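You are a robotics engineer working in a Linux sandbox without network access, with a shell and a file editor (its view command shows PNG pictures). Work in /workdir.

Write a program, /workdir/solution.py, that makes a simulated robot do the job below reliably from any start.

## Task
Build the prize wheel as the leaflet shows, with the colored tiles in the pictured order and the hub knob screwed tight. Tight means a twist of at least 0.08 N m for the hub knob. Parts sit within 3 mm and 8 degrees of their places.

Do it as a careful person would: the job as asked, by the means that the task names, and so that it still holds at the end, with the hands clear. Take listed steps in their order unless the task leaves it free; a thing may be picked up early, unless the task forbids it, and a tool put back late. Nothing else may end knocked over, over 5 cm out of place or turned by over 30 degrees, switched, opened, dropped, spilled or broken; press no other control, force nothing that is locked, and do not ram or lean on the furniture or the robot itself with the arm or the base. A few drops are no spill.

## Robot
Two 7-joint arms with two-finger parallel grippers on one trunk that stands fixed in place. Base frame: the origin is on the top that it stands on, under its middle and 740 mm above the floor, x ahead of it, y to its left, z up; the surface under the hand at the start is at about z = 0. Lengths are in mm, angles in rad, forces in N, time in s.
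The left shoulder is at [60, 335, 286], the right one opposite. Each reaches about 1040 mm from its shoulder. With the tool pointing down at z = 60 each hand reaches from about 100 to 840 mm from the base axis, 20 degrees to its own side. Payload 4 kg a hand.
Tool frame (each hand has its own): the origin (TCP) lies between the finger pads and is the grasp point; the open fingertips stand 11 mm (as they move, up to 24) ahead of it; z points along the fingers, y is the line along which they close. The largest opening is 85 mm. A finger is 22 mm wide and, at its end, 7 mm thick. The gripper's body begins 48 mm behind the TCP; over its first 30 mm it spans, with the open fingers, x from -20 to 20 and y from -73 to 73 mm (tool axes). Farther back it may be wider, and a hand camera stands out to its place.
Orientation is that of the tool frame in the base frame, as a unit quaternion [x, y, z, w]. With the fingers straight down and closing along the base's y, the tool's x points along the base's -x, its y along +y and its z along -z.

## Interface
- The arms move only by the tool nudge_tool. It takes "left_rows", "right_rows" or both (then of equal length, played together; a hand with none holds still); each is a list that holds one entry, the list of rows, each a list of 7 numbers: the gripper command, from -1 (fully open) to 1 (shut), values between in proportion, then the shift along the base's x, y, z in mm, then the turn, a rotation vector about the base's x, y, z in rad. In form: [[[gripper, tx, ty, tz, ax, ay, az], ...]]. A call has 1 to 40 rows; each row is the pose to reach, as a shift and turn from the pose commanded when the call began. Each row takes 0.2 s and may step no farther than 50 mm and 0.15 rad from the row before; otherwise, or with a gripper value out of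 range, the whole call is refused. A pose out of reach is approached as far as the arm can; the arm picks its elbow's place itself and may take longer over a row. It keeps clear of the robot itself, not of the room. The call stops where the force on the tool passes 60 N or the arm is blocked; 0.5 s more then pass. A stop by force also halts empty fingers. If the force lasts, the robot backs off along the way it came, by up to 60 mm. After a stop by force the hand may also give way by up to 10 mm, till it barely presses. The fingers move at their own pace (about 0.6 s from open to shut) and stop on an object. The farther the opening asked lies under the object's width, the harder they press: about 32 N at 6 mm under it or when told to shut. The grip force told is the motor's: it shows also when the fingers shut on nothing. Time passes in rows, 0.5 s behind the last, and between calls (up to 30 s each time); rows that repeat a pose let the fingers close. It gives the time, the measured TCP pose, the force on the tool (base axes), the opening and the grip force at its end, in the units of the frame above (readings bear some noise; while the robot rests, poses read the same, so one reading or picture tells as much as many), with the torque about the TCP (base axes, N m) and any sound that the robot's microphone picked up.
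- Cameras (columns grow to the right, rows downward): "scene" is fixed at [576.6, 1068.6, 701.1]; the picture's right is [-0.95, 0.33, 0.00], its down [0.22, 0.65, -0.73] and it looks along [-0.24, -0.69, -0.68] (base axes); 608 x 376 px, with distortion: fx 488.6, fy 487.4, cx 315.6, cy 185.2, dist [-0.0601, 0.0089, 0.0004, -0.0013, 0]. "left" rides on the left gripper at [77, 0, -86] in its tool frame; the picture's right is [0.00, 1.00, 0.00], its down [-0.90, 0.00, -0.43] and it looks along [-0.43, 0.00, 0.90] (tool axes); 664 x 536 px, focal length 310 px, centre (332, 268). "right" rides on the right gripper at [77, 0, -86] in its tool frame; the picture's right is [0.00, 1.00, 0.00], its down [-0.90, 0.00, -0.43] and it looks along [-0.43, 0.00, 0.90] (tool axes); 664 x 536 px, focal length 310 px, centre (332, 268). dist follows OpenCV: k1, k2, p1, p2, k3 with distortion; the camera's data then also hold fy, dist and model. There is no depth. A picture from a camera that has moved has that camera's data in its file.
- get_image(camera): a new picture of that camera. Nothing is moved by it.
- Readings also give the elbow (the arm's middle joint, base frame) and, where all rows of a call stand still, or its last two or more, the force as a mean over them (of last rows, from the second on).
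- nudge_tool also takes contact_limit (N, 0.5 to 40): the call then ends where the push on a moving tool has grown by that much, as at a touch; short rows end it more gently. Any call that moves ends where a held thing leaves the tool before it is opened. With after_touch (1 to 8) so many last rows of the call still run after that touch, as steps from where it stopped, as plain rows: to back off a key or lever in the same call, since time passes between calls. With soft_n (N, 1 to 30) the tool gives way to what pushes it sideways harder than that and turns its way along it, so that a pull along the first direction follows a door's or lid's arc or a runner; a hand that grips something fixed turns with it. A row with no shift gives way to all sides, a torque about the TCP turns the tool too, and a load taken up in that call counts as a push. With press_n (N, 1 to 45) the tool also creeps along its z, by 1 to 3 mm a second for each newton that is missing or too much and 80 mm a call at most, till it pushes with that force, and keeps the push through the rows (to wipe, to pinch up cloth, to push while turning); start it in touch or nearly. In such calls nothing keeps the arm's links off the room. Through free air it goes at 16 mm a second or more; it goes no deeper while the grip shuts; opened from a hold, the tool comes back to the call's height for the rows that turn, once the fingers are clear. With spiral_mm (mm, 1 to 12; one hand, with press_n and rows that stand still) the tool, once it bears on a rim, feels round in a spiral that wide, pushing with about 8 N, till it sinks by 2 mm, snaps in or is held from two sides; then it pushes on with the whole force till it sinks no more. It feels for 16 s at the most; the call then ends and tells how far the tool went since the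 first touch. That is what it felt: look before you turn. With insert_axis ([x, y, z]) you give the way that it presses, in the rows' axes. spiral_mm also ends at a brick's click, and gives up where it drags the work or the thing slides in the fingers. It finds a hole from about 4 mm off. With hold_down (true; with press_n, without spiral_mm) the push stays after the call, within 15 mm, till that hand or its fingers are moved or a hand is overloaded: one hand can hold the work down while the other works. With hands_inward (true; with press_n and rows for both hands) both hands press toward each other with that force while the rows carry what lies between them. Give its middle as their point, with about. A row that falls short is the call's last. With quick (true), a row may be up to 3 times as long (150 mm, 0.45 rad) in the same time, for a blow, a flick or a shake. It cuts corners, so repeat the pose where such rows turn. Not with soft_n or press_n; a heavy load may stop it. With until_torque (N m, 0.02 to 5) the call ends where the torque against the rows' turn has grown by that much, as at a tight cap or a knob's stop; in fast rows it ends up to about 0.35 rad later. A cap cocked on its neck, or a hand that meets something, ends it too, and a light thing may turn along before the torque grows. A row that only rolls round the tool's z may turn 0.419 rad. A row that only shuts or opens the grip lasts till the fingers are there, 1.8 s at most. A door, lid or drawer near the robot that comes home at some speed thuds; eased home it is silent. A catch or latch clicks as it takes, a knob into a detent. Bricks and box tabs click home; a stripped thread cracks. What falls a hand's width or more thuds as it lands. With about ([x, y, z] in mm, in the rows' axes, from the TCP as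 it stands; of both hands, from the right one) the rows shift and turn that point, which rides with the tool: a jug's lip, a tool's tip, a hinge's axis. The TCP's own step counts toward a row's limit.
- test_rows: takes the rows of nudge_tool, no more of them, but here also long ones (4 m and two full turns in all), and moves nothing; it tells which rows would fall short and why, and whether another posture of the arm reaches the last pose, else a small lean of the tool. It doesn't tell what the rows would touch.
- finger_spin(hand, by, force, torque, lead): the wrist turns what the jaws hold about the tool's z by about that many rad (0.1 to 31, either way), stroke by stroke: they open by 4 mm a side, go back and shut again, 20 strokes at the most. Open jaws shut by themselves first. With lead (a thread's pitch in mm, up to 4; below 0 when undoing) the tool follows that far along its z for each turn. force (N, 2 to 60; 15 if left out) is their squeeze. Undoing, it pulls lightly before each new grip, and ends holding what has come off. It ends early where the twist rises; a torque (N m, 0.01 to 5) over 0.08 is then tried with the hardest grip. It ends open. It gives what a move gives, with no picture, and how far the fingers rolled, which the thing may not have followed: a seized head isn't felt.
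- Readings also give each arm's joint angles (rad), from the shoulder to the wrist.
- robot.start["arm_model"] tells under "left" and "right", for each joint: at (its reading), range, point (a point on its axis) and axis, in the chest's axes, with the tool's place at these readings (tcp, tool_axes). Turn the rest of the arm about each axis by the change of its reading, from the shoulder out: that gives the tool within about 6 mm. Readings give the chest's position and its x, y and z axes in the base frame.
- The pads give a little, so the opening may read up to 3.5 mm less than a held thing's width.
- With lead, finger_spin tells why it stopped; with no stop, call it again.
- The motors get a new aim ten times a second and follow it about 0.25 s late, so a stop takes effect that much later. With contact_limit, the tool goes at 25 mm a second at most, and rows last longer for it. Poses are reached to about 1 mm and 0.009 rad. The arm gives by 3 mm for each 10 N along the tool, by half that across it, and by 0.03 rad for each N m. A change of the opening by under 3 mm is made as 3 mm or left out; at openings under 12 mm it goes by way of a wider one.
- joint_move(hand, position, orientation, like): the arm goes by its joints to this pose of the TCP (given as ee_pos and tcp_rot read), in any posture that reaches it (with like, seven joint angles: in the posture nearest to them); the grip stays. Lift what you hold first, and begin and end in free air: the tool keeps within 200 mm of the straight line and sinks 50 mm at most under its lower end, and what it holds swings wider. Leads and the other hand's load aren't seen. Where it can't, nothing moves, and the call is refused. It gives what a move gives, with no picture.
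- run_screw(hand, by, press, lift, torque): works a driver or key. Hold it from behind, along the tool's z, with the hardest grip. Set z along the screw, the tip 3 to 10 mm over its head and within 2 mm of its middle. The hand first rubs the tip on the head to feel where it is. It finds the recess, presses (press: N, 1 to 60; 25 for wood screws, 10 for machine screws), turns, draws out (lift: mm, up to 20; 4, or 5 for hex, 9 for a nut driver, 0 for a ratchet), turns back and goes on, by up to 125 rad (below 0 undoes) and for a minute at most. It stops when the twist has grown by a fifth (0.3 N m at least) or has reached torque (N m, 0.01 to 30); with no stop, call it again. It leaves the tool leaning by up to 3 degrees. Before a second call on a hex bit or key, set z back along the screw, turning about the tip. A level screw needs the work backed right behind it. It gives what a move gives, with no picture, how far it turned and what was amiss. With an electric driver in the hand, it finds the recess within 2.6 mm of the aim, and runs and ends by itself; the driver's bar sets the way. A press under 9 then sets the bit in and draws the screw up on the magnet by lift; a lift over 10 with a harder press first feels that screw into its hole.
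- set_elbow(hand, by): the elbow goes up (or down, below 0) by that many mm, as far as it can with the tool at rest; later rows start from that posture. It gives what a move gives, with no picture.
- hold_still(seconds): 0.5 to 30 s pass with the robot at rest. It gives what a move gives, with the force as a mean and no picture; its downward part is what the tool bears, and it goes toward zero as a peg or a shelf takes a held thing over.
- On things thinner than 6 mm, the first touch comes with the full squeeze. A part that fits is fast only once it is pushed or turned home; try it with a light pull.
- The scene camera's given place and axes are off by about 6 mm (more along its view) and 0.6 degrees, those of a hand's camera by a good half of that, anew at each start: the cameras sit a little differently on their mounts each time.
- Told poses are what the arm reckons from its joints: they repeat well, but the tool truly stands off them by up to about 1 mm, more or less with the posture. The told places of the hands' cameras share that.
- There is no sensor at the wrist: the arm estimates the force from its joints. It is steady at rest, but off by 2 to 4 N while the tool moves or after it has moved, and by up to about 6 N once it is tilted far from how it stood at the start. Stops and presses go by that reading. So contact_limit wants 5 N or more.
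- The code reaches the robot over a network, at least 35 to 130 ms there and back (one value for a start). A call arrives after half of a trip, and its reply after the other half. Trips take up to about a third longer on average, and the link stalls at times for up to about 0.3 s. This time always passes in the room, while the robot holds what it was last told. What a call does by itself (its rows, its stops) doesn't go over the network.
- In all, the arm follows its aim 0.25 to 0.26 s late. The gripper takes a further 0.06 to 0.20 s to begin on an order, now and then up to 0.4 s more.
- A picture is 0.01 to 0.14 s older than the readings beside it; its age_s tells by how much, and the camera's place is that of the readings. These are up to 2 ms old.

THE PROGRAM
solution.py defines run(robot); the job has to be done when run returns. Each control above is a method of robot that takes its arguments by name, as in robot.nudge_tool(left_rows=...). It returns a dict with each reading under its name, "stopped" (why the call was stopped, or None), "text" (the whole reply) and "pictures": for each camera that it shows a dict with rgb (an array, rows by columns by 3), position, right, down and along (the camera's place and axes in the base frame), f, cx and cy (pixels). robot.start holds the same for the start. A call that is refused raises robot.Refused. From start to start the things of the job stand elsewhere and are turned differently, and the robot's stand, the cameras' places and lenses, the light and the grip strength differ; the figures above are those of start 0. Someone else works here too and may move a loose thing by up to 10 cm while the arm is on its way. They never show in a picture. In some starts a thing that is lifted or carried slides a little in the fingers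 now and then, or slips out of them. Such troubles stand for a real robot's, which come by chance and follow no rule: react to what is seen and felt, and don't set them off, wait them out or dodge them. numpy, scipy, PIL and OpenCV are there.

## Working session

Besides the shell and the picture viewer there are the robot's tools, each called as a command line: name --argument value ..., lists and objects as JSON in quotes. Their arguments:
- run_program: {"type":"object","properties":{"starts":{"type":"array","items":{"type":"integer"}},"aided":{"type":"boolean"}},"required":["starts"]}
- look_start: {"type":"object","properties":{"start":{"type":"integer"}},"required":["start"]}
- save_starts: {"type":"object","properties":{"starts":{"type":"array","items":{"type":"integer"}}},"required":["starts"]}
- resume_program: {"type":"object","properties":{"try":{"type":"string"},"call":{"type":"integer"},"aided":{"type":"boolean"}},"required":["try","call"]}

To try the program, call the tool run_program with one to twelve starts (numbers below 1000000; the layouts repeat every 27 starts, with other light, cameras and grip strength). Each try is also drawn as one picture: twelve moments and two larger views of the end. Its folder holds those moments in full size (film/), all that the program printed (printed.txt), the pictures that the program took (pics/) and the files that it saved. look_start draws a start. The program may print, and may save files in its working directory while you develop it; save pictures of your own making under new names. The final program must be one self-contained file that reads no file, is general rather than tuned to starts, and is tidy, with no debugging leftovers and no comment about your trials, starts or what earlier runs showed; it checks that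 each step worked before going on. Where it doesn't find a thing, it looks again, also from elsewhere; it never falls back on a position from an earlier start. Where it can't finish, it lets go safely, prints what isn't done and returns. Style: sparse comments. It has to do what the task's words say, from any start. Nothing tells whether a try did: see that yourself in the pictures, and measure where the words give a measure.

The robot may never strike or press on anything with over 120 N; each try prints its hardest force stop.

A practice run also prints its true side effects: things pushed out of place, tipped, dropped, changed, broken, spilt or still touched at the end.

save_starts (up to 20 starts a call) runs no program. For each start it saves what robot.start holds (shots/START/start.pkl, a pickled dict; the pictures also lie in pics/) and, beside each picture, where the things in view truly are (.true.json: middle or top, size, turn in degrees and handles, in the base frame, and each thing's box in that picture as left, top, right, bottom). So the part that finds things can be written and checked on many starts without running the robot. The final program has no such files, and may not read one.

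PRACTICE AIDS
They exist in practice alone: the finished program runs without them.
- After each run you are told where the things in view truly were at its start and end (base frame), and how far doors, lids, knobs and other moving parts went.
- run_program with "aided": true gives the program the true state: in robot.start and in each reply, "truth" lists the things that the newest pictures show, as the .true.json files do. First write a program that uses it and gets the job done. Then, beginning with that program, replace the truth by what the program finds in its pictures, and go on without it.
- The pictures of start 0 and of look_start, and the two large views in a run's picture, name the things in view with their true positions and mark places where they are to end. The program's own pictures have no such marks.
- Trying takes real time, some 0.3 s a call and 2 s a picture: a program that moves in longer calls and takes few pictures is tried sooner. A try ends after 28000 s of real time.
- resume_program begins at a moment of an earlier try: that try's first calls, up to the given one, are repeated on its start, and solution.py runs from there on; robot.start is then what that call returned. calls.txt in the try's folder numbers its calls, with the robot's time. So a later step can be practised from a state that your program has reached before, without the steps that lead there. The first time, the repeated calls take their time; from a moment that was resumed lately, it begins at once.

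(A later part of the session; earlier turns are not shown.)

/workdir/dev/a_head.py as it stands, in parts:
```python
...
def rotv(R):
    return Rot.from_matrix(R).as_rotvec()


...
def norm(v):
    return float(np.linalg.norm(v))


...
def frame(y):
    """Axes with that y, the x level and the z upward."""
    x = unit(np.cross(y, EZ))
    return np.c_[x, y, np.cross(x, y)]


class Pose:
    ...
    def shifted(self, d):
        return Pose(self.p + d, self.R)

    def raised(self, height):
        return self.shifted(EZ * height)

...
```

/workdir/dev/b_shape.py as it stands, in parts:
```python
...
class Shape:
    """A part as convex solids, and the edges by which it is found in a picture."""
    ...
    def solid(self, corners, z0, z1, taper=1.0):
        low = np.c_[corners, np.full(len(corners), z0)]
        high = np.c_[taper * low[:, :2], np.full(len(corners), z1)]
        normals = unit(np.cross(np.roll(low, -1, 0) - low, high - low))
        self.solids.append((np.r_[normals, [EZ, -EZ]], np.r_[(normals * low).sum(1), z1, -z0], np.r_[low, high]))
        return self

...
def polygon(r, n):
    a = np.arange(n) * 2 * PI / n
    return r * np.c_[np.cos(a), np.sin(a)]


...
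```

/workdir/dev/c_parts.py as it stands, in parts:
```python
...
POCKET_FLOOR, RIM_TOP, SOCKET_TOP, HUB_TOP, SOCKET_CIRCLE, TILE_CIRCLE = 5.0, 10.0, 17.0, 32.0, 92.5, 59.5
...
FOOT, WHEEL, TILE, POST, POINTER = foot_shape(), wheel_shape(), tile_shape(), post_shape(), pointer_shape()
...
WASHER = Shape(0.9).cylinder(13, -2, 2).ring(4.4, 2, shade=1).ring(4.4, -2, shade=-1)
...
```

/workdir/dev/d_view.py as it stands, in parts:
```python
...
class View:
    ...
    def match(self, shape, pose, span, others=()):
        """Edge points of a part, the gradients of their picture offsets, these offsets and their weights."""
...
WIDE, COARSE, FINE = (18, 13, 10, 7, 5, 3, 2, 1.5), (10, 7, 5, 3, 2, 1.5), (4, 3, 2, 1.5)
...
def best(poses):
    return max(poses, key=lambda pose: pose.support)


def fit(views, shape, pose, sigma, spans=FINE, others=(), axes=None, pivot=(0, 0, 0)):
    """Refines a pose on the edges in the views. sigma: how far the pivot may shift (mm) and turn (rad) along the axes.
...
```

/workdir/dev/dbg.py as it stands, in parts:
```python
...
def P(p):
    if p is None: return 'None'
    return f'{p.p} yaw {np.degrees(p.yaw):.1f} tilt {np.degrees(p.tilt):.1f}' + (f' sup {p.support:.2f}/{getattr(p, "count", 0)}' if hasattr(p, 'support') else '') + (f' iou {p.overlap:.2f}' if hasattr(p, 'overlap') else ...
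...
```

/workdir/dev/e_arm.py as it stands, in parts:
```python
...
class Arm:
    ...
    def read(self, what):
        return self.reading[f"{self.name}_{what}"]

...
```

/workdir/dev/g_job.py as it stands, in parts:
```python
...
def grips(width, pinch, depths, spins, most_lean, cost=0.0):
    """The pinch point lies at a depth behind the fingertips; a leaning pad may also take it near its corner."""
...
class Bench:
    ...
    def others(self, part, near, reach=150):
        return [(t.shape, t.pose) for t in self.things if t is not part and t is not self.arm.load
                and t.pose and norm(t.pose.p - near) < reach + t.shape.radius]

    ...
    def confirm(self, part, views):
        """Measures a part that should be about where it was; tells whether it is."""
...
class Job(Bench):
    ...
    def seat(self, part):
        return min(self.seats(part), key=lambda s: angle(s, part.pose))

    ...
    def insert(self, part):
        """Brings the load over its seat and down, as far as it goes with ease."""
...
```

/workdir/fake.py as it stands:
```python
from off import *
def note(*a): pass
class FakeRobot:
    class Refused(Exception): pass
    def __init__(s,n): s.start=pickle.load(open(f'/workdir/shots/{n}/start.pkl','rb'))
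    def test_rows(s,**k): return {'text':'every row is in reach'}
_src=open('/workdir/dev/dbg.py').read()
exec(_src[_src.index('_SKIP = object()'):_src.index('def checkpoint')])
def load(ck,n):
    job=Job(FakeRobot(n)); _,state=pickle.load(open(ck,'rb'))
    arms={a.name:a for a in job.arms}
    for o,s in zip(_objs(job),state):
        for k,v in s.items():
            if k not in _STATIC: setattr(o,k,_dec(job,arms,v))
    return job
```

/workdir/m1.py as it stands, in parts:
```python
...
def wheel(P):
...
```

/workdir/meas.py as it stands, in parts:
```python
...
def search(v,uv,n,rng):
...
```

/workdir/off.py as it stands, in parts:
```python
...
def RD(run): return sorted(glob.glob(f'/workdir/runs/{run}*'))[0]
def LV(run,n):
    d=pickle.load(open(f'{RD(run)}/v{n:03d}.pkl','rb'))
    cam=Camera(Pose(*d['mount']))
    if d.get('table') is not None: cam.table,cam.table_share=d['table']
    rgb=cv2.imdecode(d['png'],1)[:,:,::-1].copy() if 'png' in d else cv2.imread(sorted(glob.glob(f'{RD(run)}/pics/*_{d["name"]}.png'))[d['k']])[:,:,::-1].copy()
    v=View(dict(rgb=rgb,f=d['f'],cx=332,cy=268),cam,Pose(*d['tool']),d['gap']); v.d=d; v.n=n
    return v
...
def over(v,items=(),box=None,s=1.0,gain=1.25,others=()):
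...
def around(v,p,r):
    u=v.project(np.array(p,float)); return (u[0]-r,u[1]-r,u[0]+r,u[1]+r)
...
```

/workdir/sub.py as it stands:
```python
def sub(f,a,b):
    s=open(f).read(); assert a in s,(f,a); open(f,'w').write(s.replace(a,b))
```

View /workdir/v/a.png

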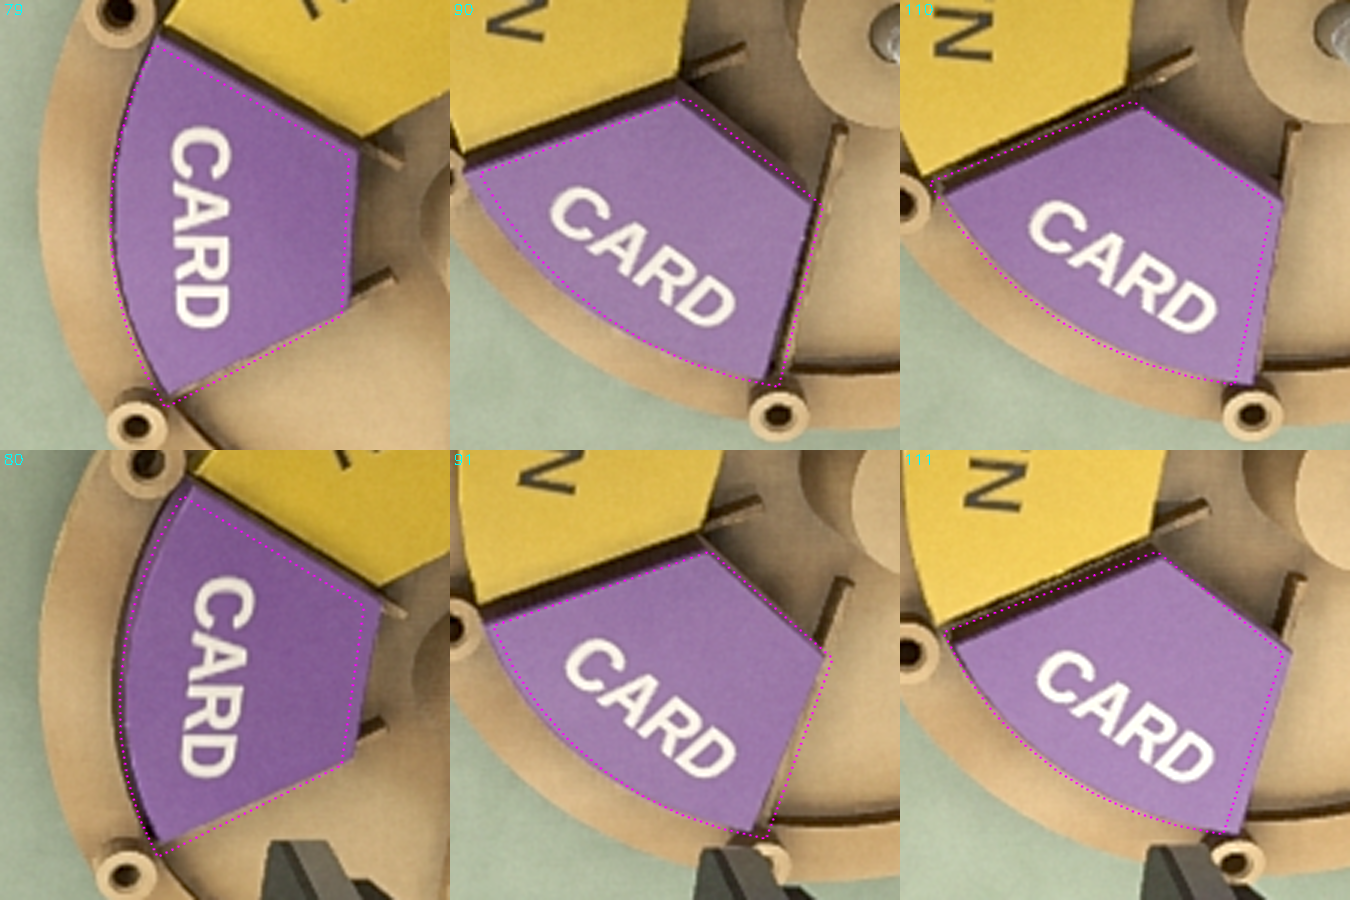

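```bash
cd /workdir; cat > t6.py <<'E'
from fake import *
ims=[]
for run,ns in (('046_start112',(72,73,74,75,77,78)),('046_start126',(79,80,81,82))):
  for n in ns:
    v=LV(run,n); h=LV(run,n+1).d['held'] or v.d['held']
    pose=v.tool*Pose(h[1],h[2])
    print(n,P(v.tool),P(Pose(h[1],h[2])))
    ims.append(cv2.resize(over(v,[(TILE,pose)],box=(200,200,464,464),s=2),(330,330)))
cv2.imwrite('v/a.png',np.vstack([np.hstack(ims[i:i+5]) for i in (0,5)]))
E
python3 t6.py
```

```text
72 [200.42  26.51  27.49] yaw 39.2 tilt 180.0 [ 0.02 -0.2  21.41] yaw -90.0 tilt 180.0
73 [438.76 387.68  80.06] yaw -1.5 tilt 178.2 [ 0.02 -0.2  21.41] yaw -90.0 tilt 180.0
74 [438.28 387.63  71.84] yaw -1.5 tilt 178.3 [ 0.37 -0.59 22.94] yaw -92.0 tilt 175.0
75 [440.59 387.53  64.66] yaw -3.4 tilt 173.8 [ 0.41 -1.11 27.37] yaw -91.0 tilt 173.9
77 [436.06 387.74  77.83] yaw -3.1 tilt 176.3 [ 0.78 -1.26 27.27] yaw -90.6 tilt 174.8
78 [437.04 387.1   59.56] yaw -3.1 tilt 175.6 [ 0.78 -1.26 27.27] yaw -90.6 tilt 174.8
79 [221.32 240.82  26.53] yaw 44.0 tilt 155.0 [ 6.51 -0.09 20.33] yaw -89.9 tilt 155.3
80 [359.52 401.57  78.7 ] yaw 46.3 tilt 154.5 [ 7.57 -0.38 22.14] yaw -89.6 tilt 156.7
81 [359.49 400.66  72.12] yaw 46.9 tilt 155.8 [ 7.57 -0.38 22.14] yaw -89.6 tilt 156.7
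82 [359.23 400.99  60.96] yaw 46.8 tilt 156.0 [ 7.57 -0.38 22.14] yaw -89.6 tilt 156.7
```

View /workdir/v/a.png

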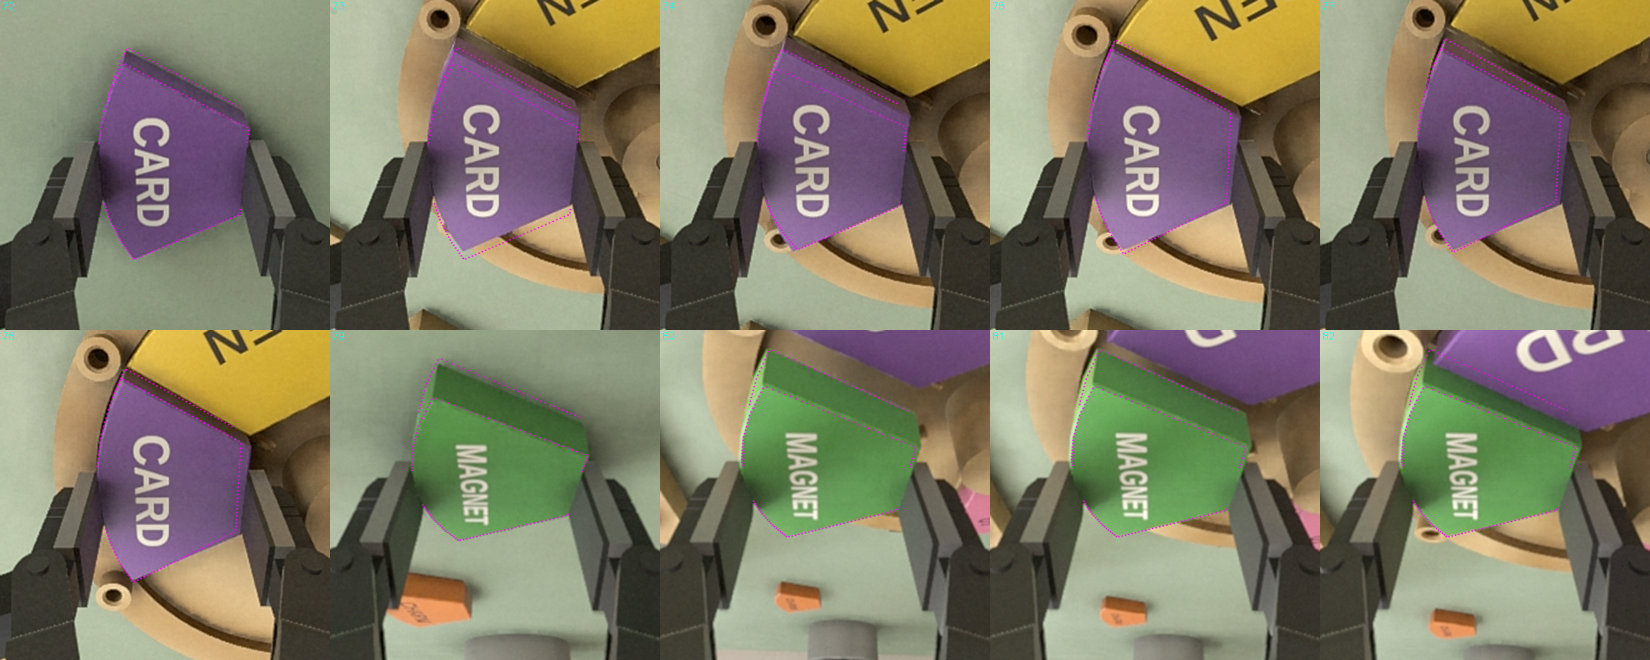

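```bash
cd /workdir; grep -H " held " runs/0[2-4]*/log.txt | python3 -c "
import sys,re
n=0
for l in sys.stdin:
    m=re.match(r'runs/(\S+)/log.txt:\[\d+ v(\d+)\] held (.*?) (\d\.\d+|0) (\d\.\d+|0) \[(.*?)\] \[(.*?)\]',l)
    if not m: continue
    n+=1
    a,b=float(m[4]),float(m[5])
    if b>a+0.25 or a<0.25: print(m[1],m[2],m[3],a,b,' '.join(m[6].split()),'|',' '.join(m[7].split()))
print(n)
" > t.txt; wc -l t.txt; grep -v " peg " t.txt | awk '!s[$1 $3]++' | cut -c1-100 | tail -45
```

```text
44 t.txt
029_start0 58 washer 0.28 0.77 -0.02 0.14 -0.38 | 0.05 8.81 -0.
030_start1 31 wheel 0.54 0.83 0.01 0.03 -0.02 | 0.02 -0.07 8.18
030_start1 147 washer 0.25 0.7 -0.05 -0. -1.79 | 0.02 -0.06 -0.
030_start2 33 wheel 0.12 0.84 -1.73 0.08 -0.32 | -0.07 -0.19 7.8
030_start2 103 orange tile 0.58 0.97 -0.21 0.23 -0.45 | -0.18 1.53 -0.23
030_start4 32 wheel 0.58 0.86 0.04 -0.01 0.32 | -0.05 0.03 7.39
030_start8 32 wheel 0.62 0.88 -0.05 0. 0.03 | -0.04 0.04 -8.09
034_start101 37 wheel 0.48 0.77 0.06 -0.01 0.07 | 0.01 -0.03 -7.85
034_start101 67 yellow tile 0.68 0.94 0.22 -0.02 1.69 | 0.22 1.95 0.21
034_start101 155 knob 0.42 0.67 -4.29 -0.33 -2.94 | -0.01 -43.16 0.01
034_start105 34 wheel 0.6 0.87 0.03 0.02 -0.02 | 0. -0.07 8.1
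034_start105 44 pink tile 0.68 0.95 0.03 -0.02 0.8 | 0.04 -1.99 -0.07
034_start105 180 knob 0.36 0.88 -4.06 -0.07 -3.16 | -0.01 -43.89 0.01
034_start105 222 pointer 0.53 0.85 -0.12 -0.03 2.12 | 0.01 -3.81 -0.26
034_start84 36 wheel 0.54 0.86 -0.03 0.01 -0.03 | -0.01 -0.02 8.17
034_start84 85 purple tile 0.07 0.42 0.54 -0.14 1.32 | 0.43 7.39 -3.23
034_start84 177 knob 0.39 0.67 -2.18 -0.19 -0.06 | 0.01 -20.86 -0.
034_start87 35 wheel 0.54 0.83 -0.08 -0.07 0.16 | -0. -0.03 7.12
034_start87 87 green tile 0.65 0.91 -0.26 0.07 -0.64 | -0. 1.53 0.06
034_start92 45 wheel 0.58 0.85 -0.06 0.01 0.03 | 0.04 0.04 7.63
034_start99 33 wheel 0.59 0.87 0.07 0.03 0.11 | -0.05 0.12 -8.12
034_start99 43 pink tile 0.7 0.96 0.03 -0.03 0.98 | 0.04 -2.16 0.04
042_start87 45 blue tile 0.59 0.85 -0.08 0.33 1.82 | 0.08 -4.55 0.87
045_start87 12 blue tile 0.51 0.9 -1.9 -0.1 0.86 | -0.09 0.89 0.
046_start112 35 wheel 0.53 0.83 -0. 0.02 0.07 | -0.07 0.05 -7.87
046_start112 43 pink tile 0.56 0.86 -0.14 -0.05 -0.65 | -0.12 1.85 0.06
046_start112 51 blue tile 0.14 0.85 0.11 2.48 0.84 | 4.08 -4.23 6.54
046_start112 65 yellow tile 0.53 0.93 0.04 0.06 0.61 | 0.12 -2.55 -0.25
046_start112 73 purple tile 0.05 0.48 -1.1 -0.14 1.43 | -0.56 -23.84 -1.89
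046_start119 106 orange tile 0.57 0.88 -0.21 0.18 -0.5 | -0.11 1.64 -0.03
046_start125 147 knob 0.33 0.73 0.58 0.03 -0.18 | 0.34 -7.66 0.14
046_start126 80 green tile 0.23 0.68 1.07 -0.29 1.81 | 0.08 -1.33 0.38
046_start129 38 wheel 0.55 0.86 -0.02 0.02 -0.07 | 0. -0.08 8.09
046_start129 160 washer 0.34 0.87 0.05 -0. 3.04 | -0.02 -0.71 0.
1155
```

```bash
cd /workdir; cat > t8.py <<'E'
from fake import *
cases=[('034_start84',85),('046_start112',73),('046_start126',80),('045_start87',12),('046_start112',51),('030_start1',147),('046_start129',160),('034_start105',222),('030_start2',33),('029_start0',58),('034_start101',67),('042_start87',45),('046_start125',147)]
for l in open('t.txt'):
    w=l.split()
    if len(w)>2 and w[2]=='peg': cases.append((w[0],int(w[1])))
job=Job(FakeRobot(27)); ims=[]
for run,n in cases:
    try: v=LV(run,n)
    except Exception as e: print(run,e); continue
    h=v.d['held']; part=[t for t in job.things if t.name==h[0]][0]
    for t,(a,p,R) in zip(job.things,v.d['things']): t.pose=Pose(p,R)
    oth=[o for t in job.things if t.name!=part.name for o in [(t.shape,t.pose)]]
    old=v.tool*Pose(h[1],h[2]); ax=frame(v.tool.R[:,1]); out=f'{run} {n} {part.name} lean {180-np.degrees(v.tool.tilt):.0f}'
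    for sx in (0.2,2):
        sig=[sx,0.2,2,0.004,0.1*(part.name!='peg'),0.03*bool(part.turns)]
        pose=best(fit([v],part.shape,old,sig,sp,oth,ax,part.grips[0].pinch) for sp in (FINE,COARSE,WIDE))
        out+=f' | {pose.support:.2f} {(pose.p-old.p)@ax} {np.degrees(rotv(pose.R@old.R.T)@ax)}'
    print(' '.join(out.split()))
E
python3 t8.py
```

```text
034_start84 85 purple tile lean 2 | 0.42 [-0.42 -0.4 -2.51] [0.01 4.25 2.29] | 0.96 [-4.82 -0.07 -0.13] [-0.02 -0.7 -0.27]
046_start112 73 purple tile lean 2 | 0.43 [-0.35 -0.33 -1.32] [-0.12 5.43 2.05] | 0.90 [-3.05 -0.25 -1.75] [ 0.02 -2.38 0.11]
046_start126 80 green tile lean 25 | 0.59 [ 0.06 -0.35 -2.6 ] [ 0.03 -2.26 -0.73] | 0.68 [-2.21 -0. -0.56] [-0.04 0.22 -0.58]
045_start87 12 blue tile lean 55 | 0.90 [ 0.37 -0.1 -2.07] [ 0.05 0.89 -0.08] | 0.90 [ 0.81 0.07 -1. ] [-0.05 1.07 -0.08]
046_start112 51 blue tile lean 35 | 0.28 [ 0.18 0.54 -0.64] [ 0.5 -4.45 -3.42] | 0.27 [-1.05 0.49 -0.09] [ 0.38 -4.23 -3.27]
030_start1 147 washer lean 0 | 0.69 [ 0.05 -0. 1.79] [-0.01 -0.05 0. ] | 0.70 [1.21 0.04 0.15] [-0.01 -2.23 0. ]
046_start129 160 washer lean 0 | 0.87 [-0.05 -0. -3.04] [ 0.02 -0.71 -0. ] | 0.83 [-0.58 -0.02 -2.31] [ 0.02 0.01 -0. ]
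034_start105 222 pointer lean 0 | 0.86 [ 0.12 -0.03 -2.12] [-0.01 -3.81 0.27] | 0.86 [ 0.11 -0.03 -2.11] [-0.01 -3.82 0.26]
030_start2 33 wheel lean 0 | 0.45 [1.52 0.05 0.79] [ 0.08 -1.32 -1.73] | 0.54 [1.76 0.08 0.28] [ 0.04 -0.02 -1.67]
029_start0 58 washer lean 0 | 0.78 [0.02 0.14 0.38] [-0.03 8.83 0. ] | 0.77 [ 0.34 0.13 -0.09] [-0.03 8.44 0. ]
034_start101 67 yellow tile lean 8 | 0.94 [ 0.02 -0.02 -1.71] [-0.14 1.97 -0.24] | 0.95 [ 0.28 0.01 -2. ] [-0.15 1.73 -0.23]
042_start87 45 blue tile lean 1 | 0.85 [ 0.06 0.33 -1.82] [-0.09 -4.55 -0.87] | 0.83 [-0.93 0.11 1.01] [-0.04 0.32 -0.64]
046_start125 147 knob lean 25 | 0.73 [-0.46 0.02 0.9 ] [-0. -7.71 -0. ] | 0.74 [-0.66 0.02 0.73] [-0. -8.63 -0. ]
028_start0 4 peg lean 0 | 0.60 [ 0.07 -0.14 0.97] [-0.09 -0. -0. ] | 0.75 [ 1.96 -0.22 -1.38] [-0.14 -0. -0. ]
029_start0 28 peg lean 0 | 0.58 [0.08 0.4 2.4 ] [ 0.13 0. -0. ] | 0.65 [ 3.06 0.12 -1.55] [ 0.08 -0. -0. ]
039_start87 34 peg lean 5 | 0.22 [ 0.03 -0.02 3.49] [-0. 0. 0.] | 0.22 [ 1.41 -0.04 2.03] [-0. 0. 0.]
040_start87 117 peg lean 5 | 0.24 [-0.03 -0.06 -1.85] [ 0. -0. -0.] | 0.24 [-1.02 -0.03 -0.81] [ 0. -0. 0.]
```

```bash
cd /workdir; sed -n '/CHECKPOINT.*washer/,/CHECKPOINT.*knob/p' runs/046_start129/log.txt | grep -v confirm | cut -c1-130; echo; sed -n '/CHECKPOINT.*washer/,/CHECKPOINT.*knob/p' runs/030_start1/log.txt | grep -v confirm | cut -c1-130 | head -20; echo; grep -A8 "v28\] held" runs/029_start0/log.txt | grep -v confirm | cut -c1-130;  grep -B3 "v28\] held" runs/029_start0/log.txt | cut -c1-130
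```

```text
[676 v144] CHECKPOINT 469 washer
[676 v144] plan washer 0.06 [ 0.    0.   20.37] yaw -30.0 tilt 180.0 26
[684 v147] taken washer [392.38 627.75  16.75] yaw 45.2 tilt 0.1 sup 0.84/115 [ 0.44 -0.01 -0.39]
[690 v148] held washer 0.82 0.80 [-0.01 -0.01  0.04] [0.01 0.28 0.  ] [0.01 0.03 0.  ]
[691 v149] held washer 0.81 0.81 [-0.01  0.    0.01] [0.01 0.25 0.  ] [0.01 0.02 0.  ]
[696 v149] touch washer [ 0.55 -0.16  2.14] [1.6, -0.1, 2.6]
[698 v149] press washer 7 [ 0.65 -0.06  2.14] [0.6, 0.1, 7.6]
[698 v150] held washer 0.77 0.77 [ 0.04 -0.02 -0.1 ] [ 0.01 -0.23  0.  ] [ 0.01 -0.02  0.  ]
[698 v150] in washer True [ 0.3  -0.18  2.23] yaw -0.2 tilt 0.0
[704 v152] inspect washer 0.68 0.86 [-0.39  0.13  2.48] 0.32
[713 v152] tamp washer 12 [0.86 0.24 0.29] [-1.4, -1.1, 12.2]
[720 v154] inspect washer 0.65 0.85 [-0.49 -0.07  3.08] 0.38
[727 v154] tamp washer 12 [ 0.49 -0.56  0.07] [-0.1, 0.1, 10.5]
[734 v156] inspect washer 0.60 0.85 [-0.15 -0.26  3.12] 0.43
[734 v156] plan washer 0.75 [ 0.    0.   20.37] yaw -30.0 tilt 180.0 26
[742 v159] taken washer [400.   337.2   60.94] yaw -14.9 tilt 0.0 sup 0.24/108 [-0.55  0.03  0.11]
[745 v160] held washer 0.34 0.87 [ 0.05 -0.    3.04] [-0.02 -0.71  0.  ] [-0.    0.01 -0.  ]
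[746 v161] held washer 0.81 0.81 [ 0.02  0.01 -0.04] [-0.02  0.1  -0.  ] [-0.02  0.   -0.  ]
[751 v161] touch washer [ 0.18  0.28 -0.49] [0.2, 0.3, 4.7]
[753 v161] press washer 7 [ 0.18  0.28 -0.49] [0.1, 0.3, 5.2]
[753 v162] held washer 0.46 0.63 [ 0.01 -0.16 -0.67] [ 0.01 -3.13  0.  ] [-0.01 -0.03 -0.  ]
[753 v162] in washer True [-0.05  0.37  0.23] yaw 0.1 tilt 2.9
[759 v164] inspect washer 0.70 0.87 [ 0.35 -0.23  0.6 ] 0.25
[759 v164] CHECKPOINT 541 knob

[528 v141] CHECKPOINT 442 washer
[528 v141] plan washer 0.06 [ 0.    0.   20.37] yaw 30.0 tilt 180.0 26
[536 v144] taken washer [ 696.83 -318.6    16.55] yaw -45.5 tilt 0.3 sup 0.78/111 [ 0.02 -0.   -0.37]
[541 v145] held washer 0.70 0.71 [-0.02  0.    0.03] [ 0.04 -0.89 -0.  ]
[542 v146] held washer 0.69 0.70 [-0.02 -0.02  0.06] [ 0.02 -1.13 -0.  ]
[547 v146] touch washer [1.4  0.01 1.86] [0.0, 0.5, -1.0]
[548 v146] press washer 7 [1.8  0.11 1.86] [-1.5, 0.1, 6.4]
[548 v147] held washer 0.25 0.70 [-0.05 -0.   -1.79] [ 0.02 -0.06 -0.  ]
[548 v147] in washer True [0.16 0.63 4.1 ] yaw 0.3 tilt 0.0
[554 v149] inspect washer 0.78 0.92 [ 0.23  0.63 -0.08] 0.34
[554 v149] CHECKPOINT 466 knob

[430 v28] held peg 0.30 0.57 [-0.06  0.42 -1.55] [-0.18  0.   -0.  ]
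[433 v29] held peg 0.63 0.63 [-0.04  0.09 -0.19] [ 0.01 -0.    0.  ]
[438 v29] touch peg [ 0.31  0.2  -0.88] [1.0, -1.8, 1.0]
[440 v29] press peg 10 [ 1.01 -0.4  -3.08] [-0.1, -2.8, 8.9]
[440 v30] held peg 0.38 0.40 [-0.01 -0.07 -0.36] [0.03 0.   0.  ]
[440 v30] in peg False [ 0.88 -0.88 -3.16] yaw -0.2 tilt 0.1
[442 v31] held peg 0.56 0.60 [-0.04  0.05 -0.24] [-0.04 -0.   -0.  ]
[421 v25] confirm peg [413.34 590.53  25.8 ] yaw 44.9 tilt 0.0 sup 0.72/58 0.62
[422 v26] confirm peg [413.5  590.39  25.73] yaw 44.9 tilt 0.0 sup 0.74/113 0.66
[426 v27] taken peg [413.58 590.65  25.74] yaw 45.0 tilt 0.4 sup 0.42/45 [ 0.43 -0.07  0.13]
[430 v28] held peg 0.30 0.57 [-0.06  0.42 -1.55] [-0.18  0.   -0.  ]
```

```bash
cd /workdir; cat > t6.py <<'E'
from fake import *
run='046_start129'; ims=[]
for n in (152,154,156,164):
    views=[LV(run,n-1),LV(run,n)]
    job=Job(FakeRobot(27))
    for t,(a,p,R) in zip(job.things,views[1].d['things']): t.pose=Pose(p,R); t.sure=True
    part=job.washer
    for t in job.steps[:job.steps.index(part)]: t.done=True
    job.confirm(job.wheel,views); seat=job.seat(part); oth=job.others(part,seat.p)
    print(P(job.wheel.pose))
    for h in (-2,0,2,4):
        pose = fit(views, WASHER, seat.raised(h), [.7,.7,2,.01,.01,0], COARSE[2:], oth)
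        print(h,pose.p-seat.p,round(pose.support,2),pose.count)
    for v in views: ims.append(cv2.resize(over(v,[(WASHER,seat)],box=around(v,seat.p,45),s=4,others=oth),(360,360)))
cv2.imwrite('v/a.png',np.vstack([np.hstack(ims[i::2]) for i in range(2)]))
E
python3 t6.py
```

```text
[400.6  336.9   24.36] yaw -134.9 tilt 0.3
-2 [-0.07 -0.08 -0.18] 0.72 179
0 [-0.39  0.13  2.48] 0.68 269
2 [-0.31  0.08  2.72] 0.66 271
4 [-0.26  0.05  2.86] 0.66 272
[400.65 336.84  24.49] yaw -134.9 tilt 0.2
-2 [-0.23 -0.27  0.37] 0.64 272
0 [-0.71  0.09  2.26] 0.64 271
2 [-0.6   0.01  2.66] 0.67 272
4 [-0.49 -0.07  3.08] 0.65 273
[400.8  337.03  24.57] yaw -135.0 tilt 0.3
-2 [ 0.13 -0.5   0.63] 0.71 273
0 [-0.35 -0.07  2.24] 0.6 271
2 [-0.23 -0.2   2.82] 0.59 273
4 [-0.15 -0.26  3.12] 0.6 275
[400.74 336.86  24.6 ] yaw -135.0 tilt 0.3
-2 [ 0.33 -0.22  0.56] 0.71 272
0 [ 0.35 -0.23  0.6 ] 0.7 271
2 [ 0.17 -0.11  3.77] 0.64 272
4 [ 0.25 -0.16  4.01] 0.65 271
```

View /workdir/v/a.png

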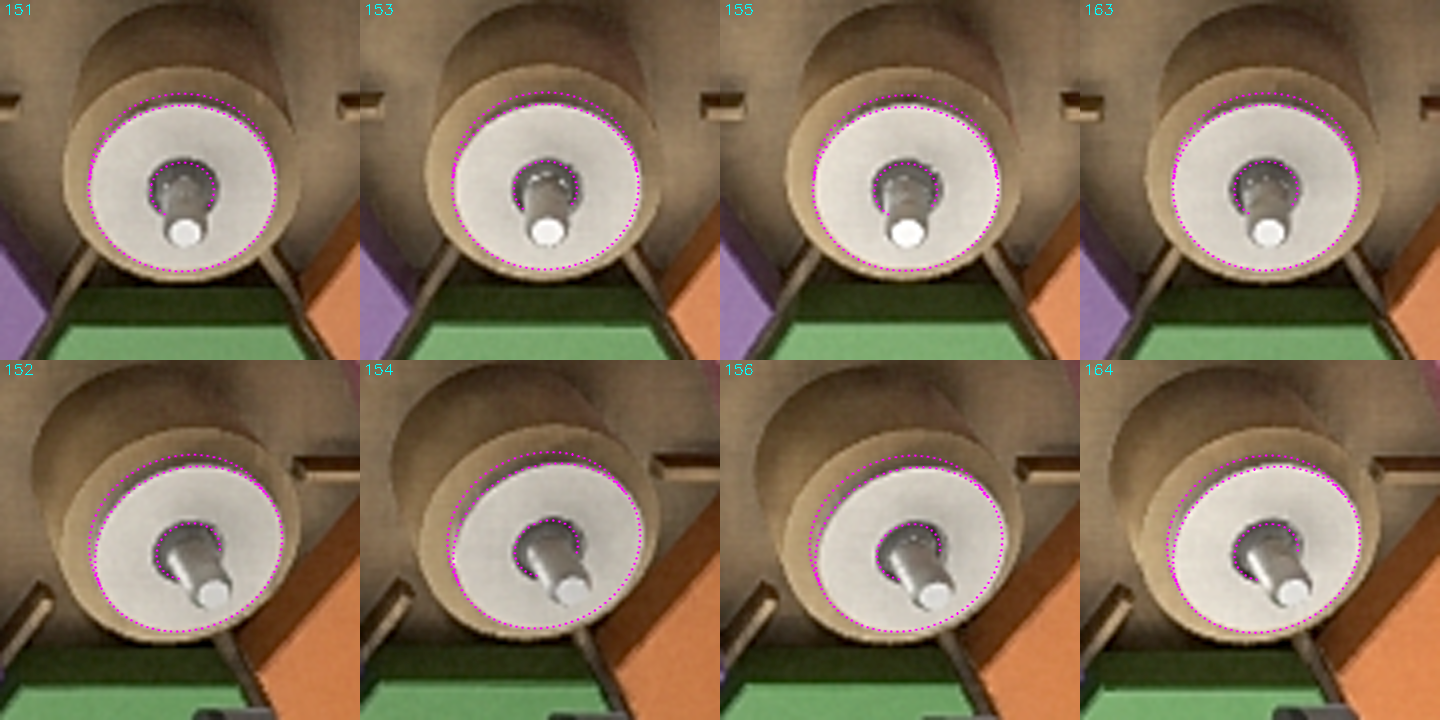

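```bash
cd /workdir; cat > t8.py <<'E'
from fake import *
import re
from multiprocessing import Pool
cases=[]
for d in sorted(glob.glob('runs/046*')+glob.glob('runs/034*')+['runs/030_start2']):
    L=open(d+'/log.txt').read().split('\n'); fresh=False
    for l in L:
        if '] taken' in l: fresh=True
        m=re.match(r'\[\d+ v(\d+)\] held',l)
        if m and fresh: cases.append((d[5:],int(m[1]))); fresh=False
job=Job(FakeRobot(27))
def one(c):
    run,n=c; v=LV(run,n)
    h=v.d['held']; part=[t for t in job.things if t.name==h[0]][0]
    for t,(a,p,R) in zip(job.things,v.d['things']): t.pose=Pose(p,R)
    oth=[(t.shape,t.pose) for t in job.things if t.name!=part.name and norm(t.pose.p-v.tool.p)<250]
    old=v.tool*Pose(h[1],h[2]); ax=frame(v.tool.R[:,1]); pin=part.grips[0].pinch
    sw=0.1*(part.name!='peg'); roll=0.05 if part.name=='knob' else 0.004; sp=0.03*bool(part.turns)
    same=fit([v],part.shape,old,[.2,.2,.4,roll,.003,.003],FINE[2:],oth,ax,pin)
    z=best(fit([v],part.shape,old,[.2,.2,2,roll,sw,sp],s,oth,ax,pin) for s in (FINE,COARSE,WIDE))
    x=best(fit([v],part.shape,old.shifted(ax[:,0]*d),[1.5,.2,.3,roll,sw/3,sp],COARSE[2:],oth,ax,pin) for d in (-5,-2.5,0,2.5,5))
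    dz=(z(pin)-old(pin))@ax; dx=(x(pin)-old(pin))@ax
    return (run,n,part.name,round(180-np.degrees(v.tool.tilt)),same.support,z.support,dz[2],x.support,dx[0])
with Pool(2) as p: R=p.map(one,cases)
pickle.dump(R,open('R.pkl','wb'))
print(len(R))
for r in R:
    if abs(r[8])>0.9: print('%s %d %s lean %d same %.2f | z %.2f %.1f | x %.2f %.1f'%r)
E
time python3 t8.py
```

```text
252
030_start2 33 wheel lean 0 same 0.12 | z 0.45 0.8 | x 0.52 1.8
030_start2 49 blue tile lean 35 same 0.70 | z 0.73 0.1 | x 1.00 2.0
030_start2 89 green tile lean 21 same 0.76 | z 0.77 0.0 | x 0.77 1.1
030_start2 97 orange tile lean 30 same 0.64 | z 0.72 0.7 | x 0.84 2.1
034_start101 53 blue tile lean 35 same 0.94 | z 0.94 -0.1 | x 0.97 1.0
034_start101 139 peg lean 0 same 0.55 | z 0.77 -5.2 | x 0.72 -3.4
034_start101 155 knob lean 0 same 0.60 | z 0.85 1.5 | x 0.71 1.0
034_start105 50 blue tile lean 35 same 0.74 | z 0.67 0.0 | x 0.94 2.2
034_start105 80 green tile lean 30 same 0.77 | z 0.77 0.2 | x 0.97 1.5
034_start105 118 peg lean 0 same 0.59 | z 0.71 1.6 | x 0.71 1.4
034_start105 126 peg lean 0 same 0.73 | z 0.80 2.0 | x 0.80 1.2
034_start105 134 peg lean 0 same 0.53 | z 0.75 3.5 | x 0.76 1.8
034_start105 142 peg lean 0 same 0.63 | z 0.70 1.6 | x 0.83 1.2
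034_start105 180 knob lean 0 same 0.54 | z 0.76 1.1 | x 0.65 1.2
034_start105 192 knob lean 15 same 0.03 | z 0.85 -3.8 | x 0.63 -1.9
034_start105 206 post lean 5 same 0.87 | z 0.87 0.3 | x 0.93 0.9
034_start105 222 pointer lean 0 same 0.53 | z 0.86 -2.1 | x 0.73 -1.0
034_start84 52 blue tile lean 35 same 0.88 | z 0.93 0.0 | x 0.96 1.1
034_start84 74 purple tile lean 2 same 0.28 | z 0.39 -0.7 | x 0.80 -4.7
034_start84 94 green tile lean 30 same 0.76 | z 0.76 -0.0 | x 0.94 1.6
034_start84 113 orange tile lean 14 same 0.60 | z 0.75 0.6 | x 0.90 1.2
034_start84 121 peg lean 0 same 0.75 | z 0.78 0.6 | x 0.82 0.9
034_start84 177 knob lean 0 same 0.45 | z 0.81 1.5 | x 0.65 1.3
034_start84 187 knob lean 30 same 1.00 | z 1.00 0.3 | x 1.00 2.0
034_start87 51 blue tile lean 30 same 0.79 | z 0.79 -0.2 | x 0.91 1.2
034_start87 81 green tile lean 25 same 0.69 | z 0.77 0.2 | x 0.81 1.4
034_start92 61 blue tile lean 35 same 0.73 | z 0.71 -0.1 | x 0.94 1.5
034_start92 75 yellow tile lean 23 same 0.76 | z 0.83 0.5 | x 0.91 1.2
034_start92 91 green tile lean 15 same 0.77 | z 0.78 0.1 | x 0.78 1.0
034_start92 99 orange tile lean 30 same 0.65 | z 0.72 0.5 | x 0.82 1.9
034_start99 49 blue tile lean 35 same 0.76 | z 0.76 -0.1 | x 0.99 2.0
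034_start99 79 green tile lean 26 same 0.75 | z 0.75 0.1 | x 0.77 1.4
034_start99 87 orange tile lean 20 same 0.57 | z 0.70 0.5 | x 0.85 1.4
034_start99 111 peg lean 0 same 0.65 | z 0.80 2.4 | x 0.83 1.9
034_start99 119 peg lean 0 same 0.68 | z 0.69 0.3 | x 0.79 1.0
034_start99 127 peg lean 0 same 0.66 | z 0.67 2.0 | x 0.75 1.2
034_start99 135 peg lean 1 same 0.62 | z 0.73 2.1 | x 0.79 1.4
046_start112 51 blue tile lean 35 same 0.14 | z 0.28 -0.7 | x 0.34 -1.1
046_start112 73 purple tile lean 2 same 0.05 | z 0.43 -1.3 | x 0.78 -4.2
046_start119 56 blue tile lean 35 same 0.65 | z 0.63 -0.0 | x 0.94 1.9
046_start119 70 yellow tile lean 25 same 0.65 | z 0.85 0.5 | x 0.89 1.3
046_start119 92 green tile lean 16 same 0.76 | z 0.77 -0.1 | x 0.78 1.2
046_start119 100 orange tile lean 30 same 0.72 | z 0.77 0.5 | x 0.94 2.3
046_start119 114 peg lean 0 same 0.86 | z 0.85 0.7 | x 0.92 0.9
046_start119 122 peg lean 0 same 0.65 | z 0.80 1.3 | x 0.86 1.3
046_start119 138 peg lean 1 same 0.68 | z 0.77 1.6 | x 0.85 1.3
046_start125 50 blue tile lean 35 same 0.58 | z 0.70 0.4 | x 0.89 1.6
046_start125 80 green tile lean 20 same 0.74 | z 0.75 0.0 | x 0.78 1.1
046_start125 147 knob lean 25 same 0.35 | z 0.73 0.3 | x 0.57 -1.4
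046_start126 50 blue tile lean 35 same 0.68 | z 0.68 -0.4 | x 0.97 1.8
046_start126 80 green tile lean 25 same 0.23 | z 0.59 -2.6 | x 0.76 -4.4
046_start129 54 blue tile lean 25 same 0.75 | z 0.76 0.6 | x 0.85 1.3
046_start129 62 yellow tile lean 18 same 0.78 | z 0.75 0.4 | x 0.93 1.0
046_start129 86 orange tile lean 25 same 0.99 | z 0.99 -0.2 | x 0.99 0.9
046_start129 160 washer lean 0 same 0.34 | z 0.87 -3.0 | x 0.79 -2.1
046_start132 50 blue tile lean 35 same 0.91 | z 0.92 -0.2 | x 0.93 1.1
046_start132 134 peg lean 0 same 0.80 | z 0.81 1.1 | x 0.87 0.9
real	0m27.018s
user	0m50.266s
sys	0m0.710s
```

```bash
cd /workdir; cat > t9.py <<'E'
from fake import *
import re
R=pickle.load(open('R.pkl','rb'))
for r in R:
    if r[2]!='peg' or r[0].startswith('030'): continue
    L=open(RD(r[0])+'/log.txt').read().split('\n')
    i=[k for k,l in enumerate(L) if re.match(r'\[\d+ v%d\] held'%r[1],l)][0]
    j=[k for k in range(i,len(L)) if 'inspect' in L[k] or 'TROUBLE' in L[k]][0]
    ax=frame(LV(r[0],r[1]).tool.R[:,1]); s=''
    for l in L[i:j]:
        m=re.search(r'(touch|press) peg (\d+ )?\[(.*?)\] \[(.*?)\]',l)
        if m:
            d=np.array(m[3].split(),float)@ax; F=np.array(m[4].split(','),float)@ax
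            s+=f' {m[1][0]} x{d[0]:.1f} z{d[2]:.1f} F{F[0]:.1f}'
    if abs(r[8])>0.85 or s.count('t')>1: print(r[0][9:],r[1],'L%d same %.2f z %.2f %.1f x %.2f %.1f'%r[3:],'|',s[:110])
print(np.round(np.percentile([r[8] for r in R if r[2]=='peg'],[5,25,50,75,95]),2))
E
python3 t9.py
```

```text
101 139 L0 same 0.55 z 0.77 -5.2 x 0.72 -3.4 |  t x0.1 z-1.4 F-1.2 p x-0.2 z-5.6 F-2.1
105 118 L0 same 0.59 z 0.71 1.6 x 0.71 1.4 |  t x-0.3 z-1.9 F-2.0 p x-0.5 z-4.4 F-0.2
105 126 L0 same 0.73 z 0.80 2.0 x 0.80 1.2 |  t x0.0 z-1.4 F-1.8 p x-1.1 z-4.8 F-1.2
105 134 L0 same 0.53 z 0.75 3.5 x 0.76 1.8 |  t x-0.6 z-0.5 F-0.5 p x-0.8 z-1.2 F-1.8
105 142 L0 same 0.63 z 0.70 1.6 x 0.83 1.2 |  t x-0.6 z-1.5 F-0.2 p x-0.0 z-4.1 F0.6
84 121 L0 same 0.75 z 0.78 0.6 x 0.82 0.9 |  t x-0.0 z-1.4 F-0.4 p x-0.6 z-4.0 F-0.9
99 111 L0 same 0.65 z 0.80 2.4 x 0.83 1.9 |  t x0.0 z-0.8 F-0.5 p x-0.2 z-2.3 F0.8
99 119 L0 same 0.68 z 0.69 0.3 x 0.79 1.0 |  t x-0.2 z-1.2 F1.9 p x-0.5 z-4.8 F-0.1
99 127 L0 same 0.66 z 0.67 2.0 x 0.75 1.2 |  t x0.3 z-1.5 F1.0 p x-0.2 z-4.5 F0.0
99 135 L1 same 0.62 z 0.73 2.1 x 0.79 1.4 |  t x0.2 z-1.7 F1.4 p x-0.0 z-4.6 F2.8
119 114 L0 same 0.86 z 0.85 0.7 x 0.92 0.9 |  t x-0.2 z-1.5 F0.8 p x-0.2 z-2.7 F-0.4
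119 122 L0 same 0.65 z 0.80 1.3 x 0.86 1.3 |  t x-0.1 z-0.4 F-1.3 p x0.5 z-0.9 F-1.1
119 138 L1 same 0.68 z 0.77 1.6 x 0.85 1.3 |  t x-0.4 z-1.1 F0.3 p x-0.7 z-3.1 F-1.0
132 134 L0 same 0.80 z 0.81 1.1 x 0.87 0.9 |  t x0.2 z-1.8 F-0.5 p x0.5 z-4.7 F-0.7
[0.03 0.27 0.5  0.79 1.36]
```

```bash
cd /workdir; sed -n '140,160p' runs/046_start119/log.txt | cut -c1-200; grep -n "set_elbow" runs/046_start1{12,25,26,29,32}/log.txt | cut -c1-60; sed -n '318,345p' runs/046_start119/calls.txt | cut -c1-150
```

```text
[420 v93] press green tile 7 [ 1.48 -0.11 -2.11] [-1.7, -0.3, 6.4]
[420 v94] held green tile 0.97 0.97 [ 0.03 -0.09 -0.05] [-0.03 -0.09 -0.01] [-0.02 -0.04  0.  ]
[420 v94] in green tile True [-0.59 -0.78 -2.06] yaw -0.1 tilt 0.4
[426 v96] confirm wheel [393.57 373.97  25.18] yaw -134.3 tilt 0.2 sup 0.87/1326 0.90
[426 v96] inspect green tile 0.98 0.81 [ 0.78 -0.28  0.  ] 0.45
[426 v96] CHECKPOINT 318 orange tile
[426 v96] plan orange tile 10.88 [ 0.    4.63 21.02] yaw 90.0 tilt 150.0 49
[434 v97] confirm orange tile [ 18.69 226.77   5.51] yaw 134.9 tilt 0.2 sup 0.91/180 0.92
[436 v98] confirm orange tile [ 18.54 226.35   6.29] yaw 134.7 tilt 0.1 sup 0.71/356 0.78
[440 v99] taken orange tile [ 18.38 226.51   6.35] yaw 134.8 tilt 0.2 sup 0.67/147 [-0.22  0.13  0.08]
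[450 v100] held orange tile 0.72 0.77 [-0.29 -0.1  -0.35] [-0.15  1.18 -0.12] [-0.08  0.12  0.02]
[461 v100]     left set_elbow {'hand': 'left', 'by': 300} F [-0.9, 0.4, 0.1] gap 85.20 ['left hand out of reach, approached as far as the arm can: row 1']
[465 v101]     left set_elbow {'hand': 'left', 'by': 300} F [0.3, -0.8, -1.7] gap 85.20 ['left hand out of reach, approached as far as the arm can: row 1']
[465 v102] recognise orange tile True [218.18  90.37   6.2 ] yaw -60.2 tilt 0.0
[465 v102] plan orange tile 10.04 [ 0.    0.   20.92] yaw 90.0 tilt 180.0 49
[469 v102]     left set_elbow {'hand': 'left', 'by': 300} F [-0.5, -0.6, -0.3] gap 60.40 ['left hand out of reach, approached as far as the arm can: row 1']
[469 v103] confirm orange tile [218.17  90.56   6.04] yaw -60.2 tilt 0.0 sup 0.82/175 0.82
[470 v104] confirm orange tile [217.82  90.22   5.79] yaw -60.2 tilt 0.3 sup 0.85/348 0.83
[474 v105] taken orange tile [217.97  89.78   5.72] yaw -60.2 tilt 0.1 sup 0.76/141 [-0.46  0.09  0.29]
[482 v105]     left set_elbow {'hand': 'left', 'by': 300} F [-0.6, -1.1, 0.4] gap 48.80 ['left hand out of reach, approached as far as the arm can: row 1']
[482 v106] held orange tile 0.57 0.88 [-0.21  0.18 -0.5 ] [-0.11  1.64 -0.03] [ 0.01  0.08 -0.04]
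runs/046_start112/log.txt:9:[85 v9]     left set_elbow {'han
runs/046_start125/log.txt:9:[89 v10]     left set_elbow {'ha
runs/046_start126/log.txt:9:[96 v10]     left set_elbow {'ha
runs/046_start126/log.txt:79:[292 v50]     left set_elbow {'
runs/046_start129/log.txt:9:[96 v10]     left set_elbow {'ha
runs/046_start129/log.txt:14:[133 v15]     left set_elbow {'
runs/046_start129/log.txt:19:[173 v21]     left set_elbow {'
runs/046_start132/log.txt:9:[89 v10]     left set_elbow {'ha
runs/046_start132/log.txt:25:[143 v23]     left set_elbow {'
318 426.5 s get_image
319 427.5 s test_rows
320 432.9 s nudge_tool
321 434.3 s nudge_tool
322 434.5 s get_image
323 435.7 s nudge_tool
324 435.9 s get_image
325 438.1 s nudge_tool
326 440.0 s nudge_tool
327 440.1 s get_image
328 441.6 s nudge_tool
329 441.8 s test_rows
330 449.6 s nudge_tool
331 449.7 s get_image
332 450.8 s nudge_tool
333 453.0 s nudge_tool
334 454.2 s nudge_tool
335 456.9 s nudge_tool
336 457.0 s test_rows
337 457.1 s test_rows
338 458.9 s nudge_tool
339 461.3 s set_elbow
340 461.4 s get_image
341 463.1 s nudge_tool
342 464.7 s set_elbow
343 464.9 s get_image
344 465.9 s test_rows
345 467.1 s nudge_tool
```

```bash
cd /workdir; cat sub.py; cat > /tmp/e.py <<'E'
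import sys; sys.path.insert(0,'/workdir')
from sub import sub
sub('c_parts', 's = Shape(3).solid(polygon(100, 24), 0, POCKET_FLOOR)', 's = Shape(3).solid(polygon(100, 24), 0, RIM_TOP)')
E
head -c 600 sub.py
```

```text
def sub(f,a,b):
    s=open(f).read(); assert a in s,(f,a); open(f,'w').write(s.replace(a,b))
def sub(f,a,b):
    s=open(f).read(); assert a in s,(f,a); open(f,'w').write(s.replace(a,b))
```

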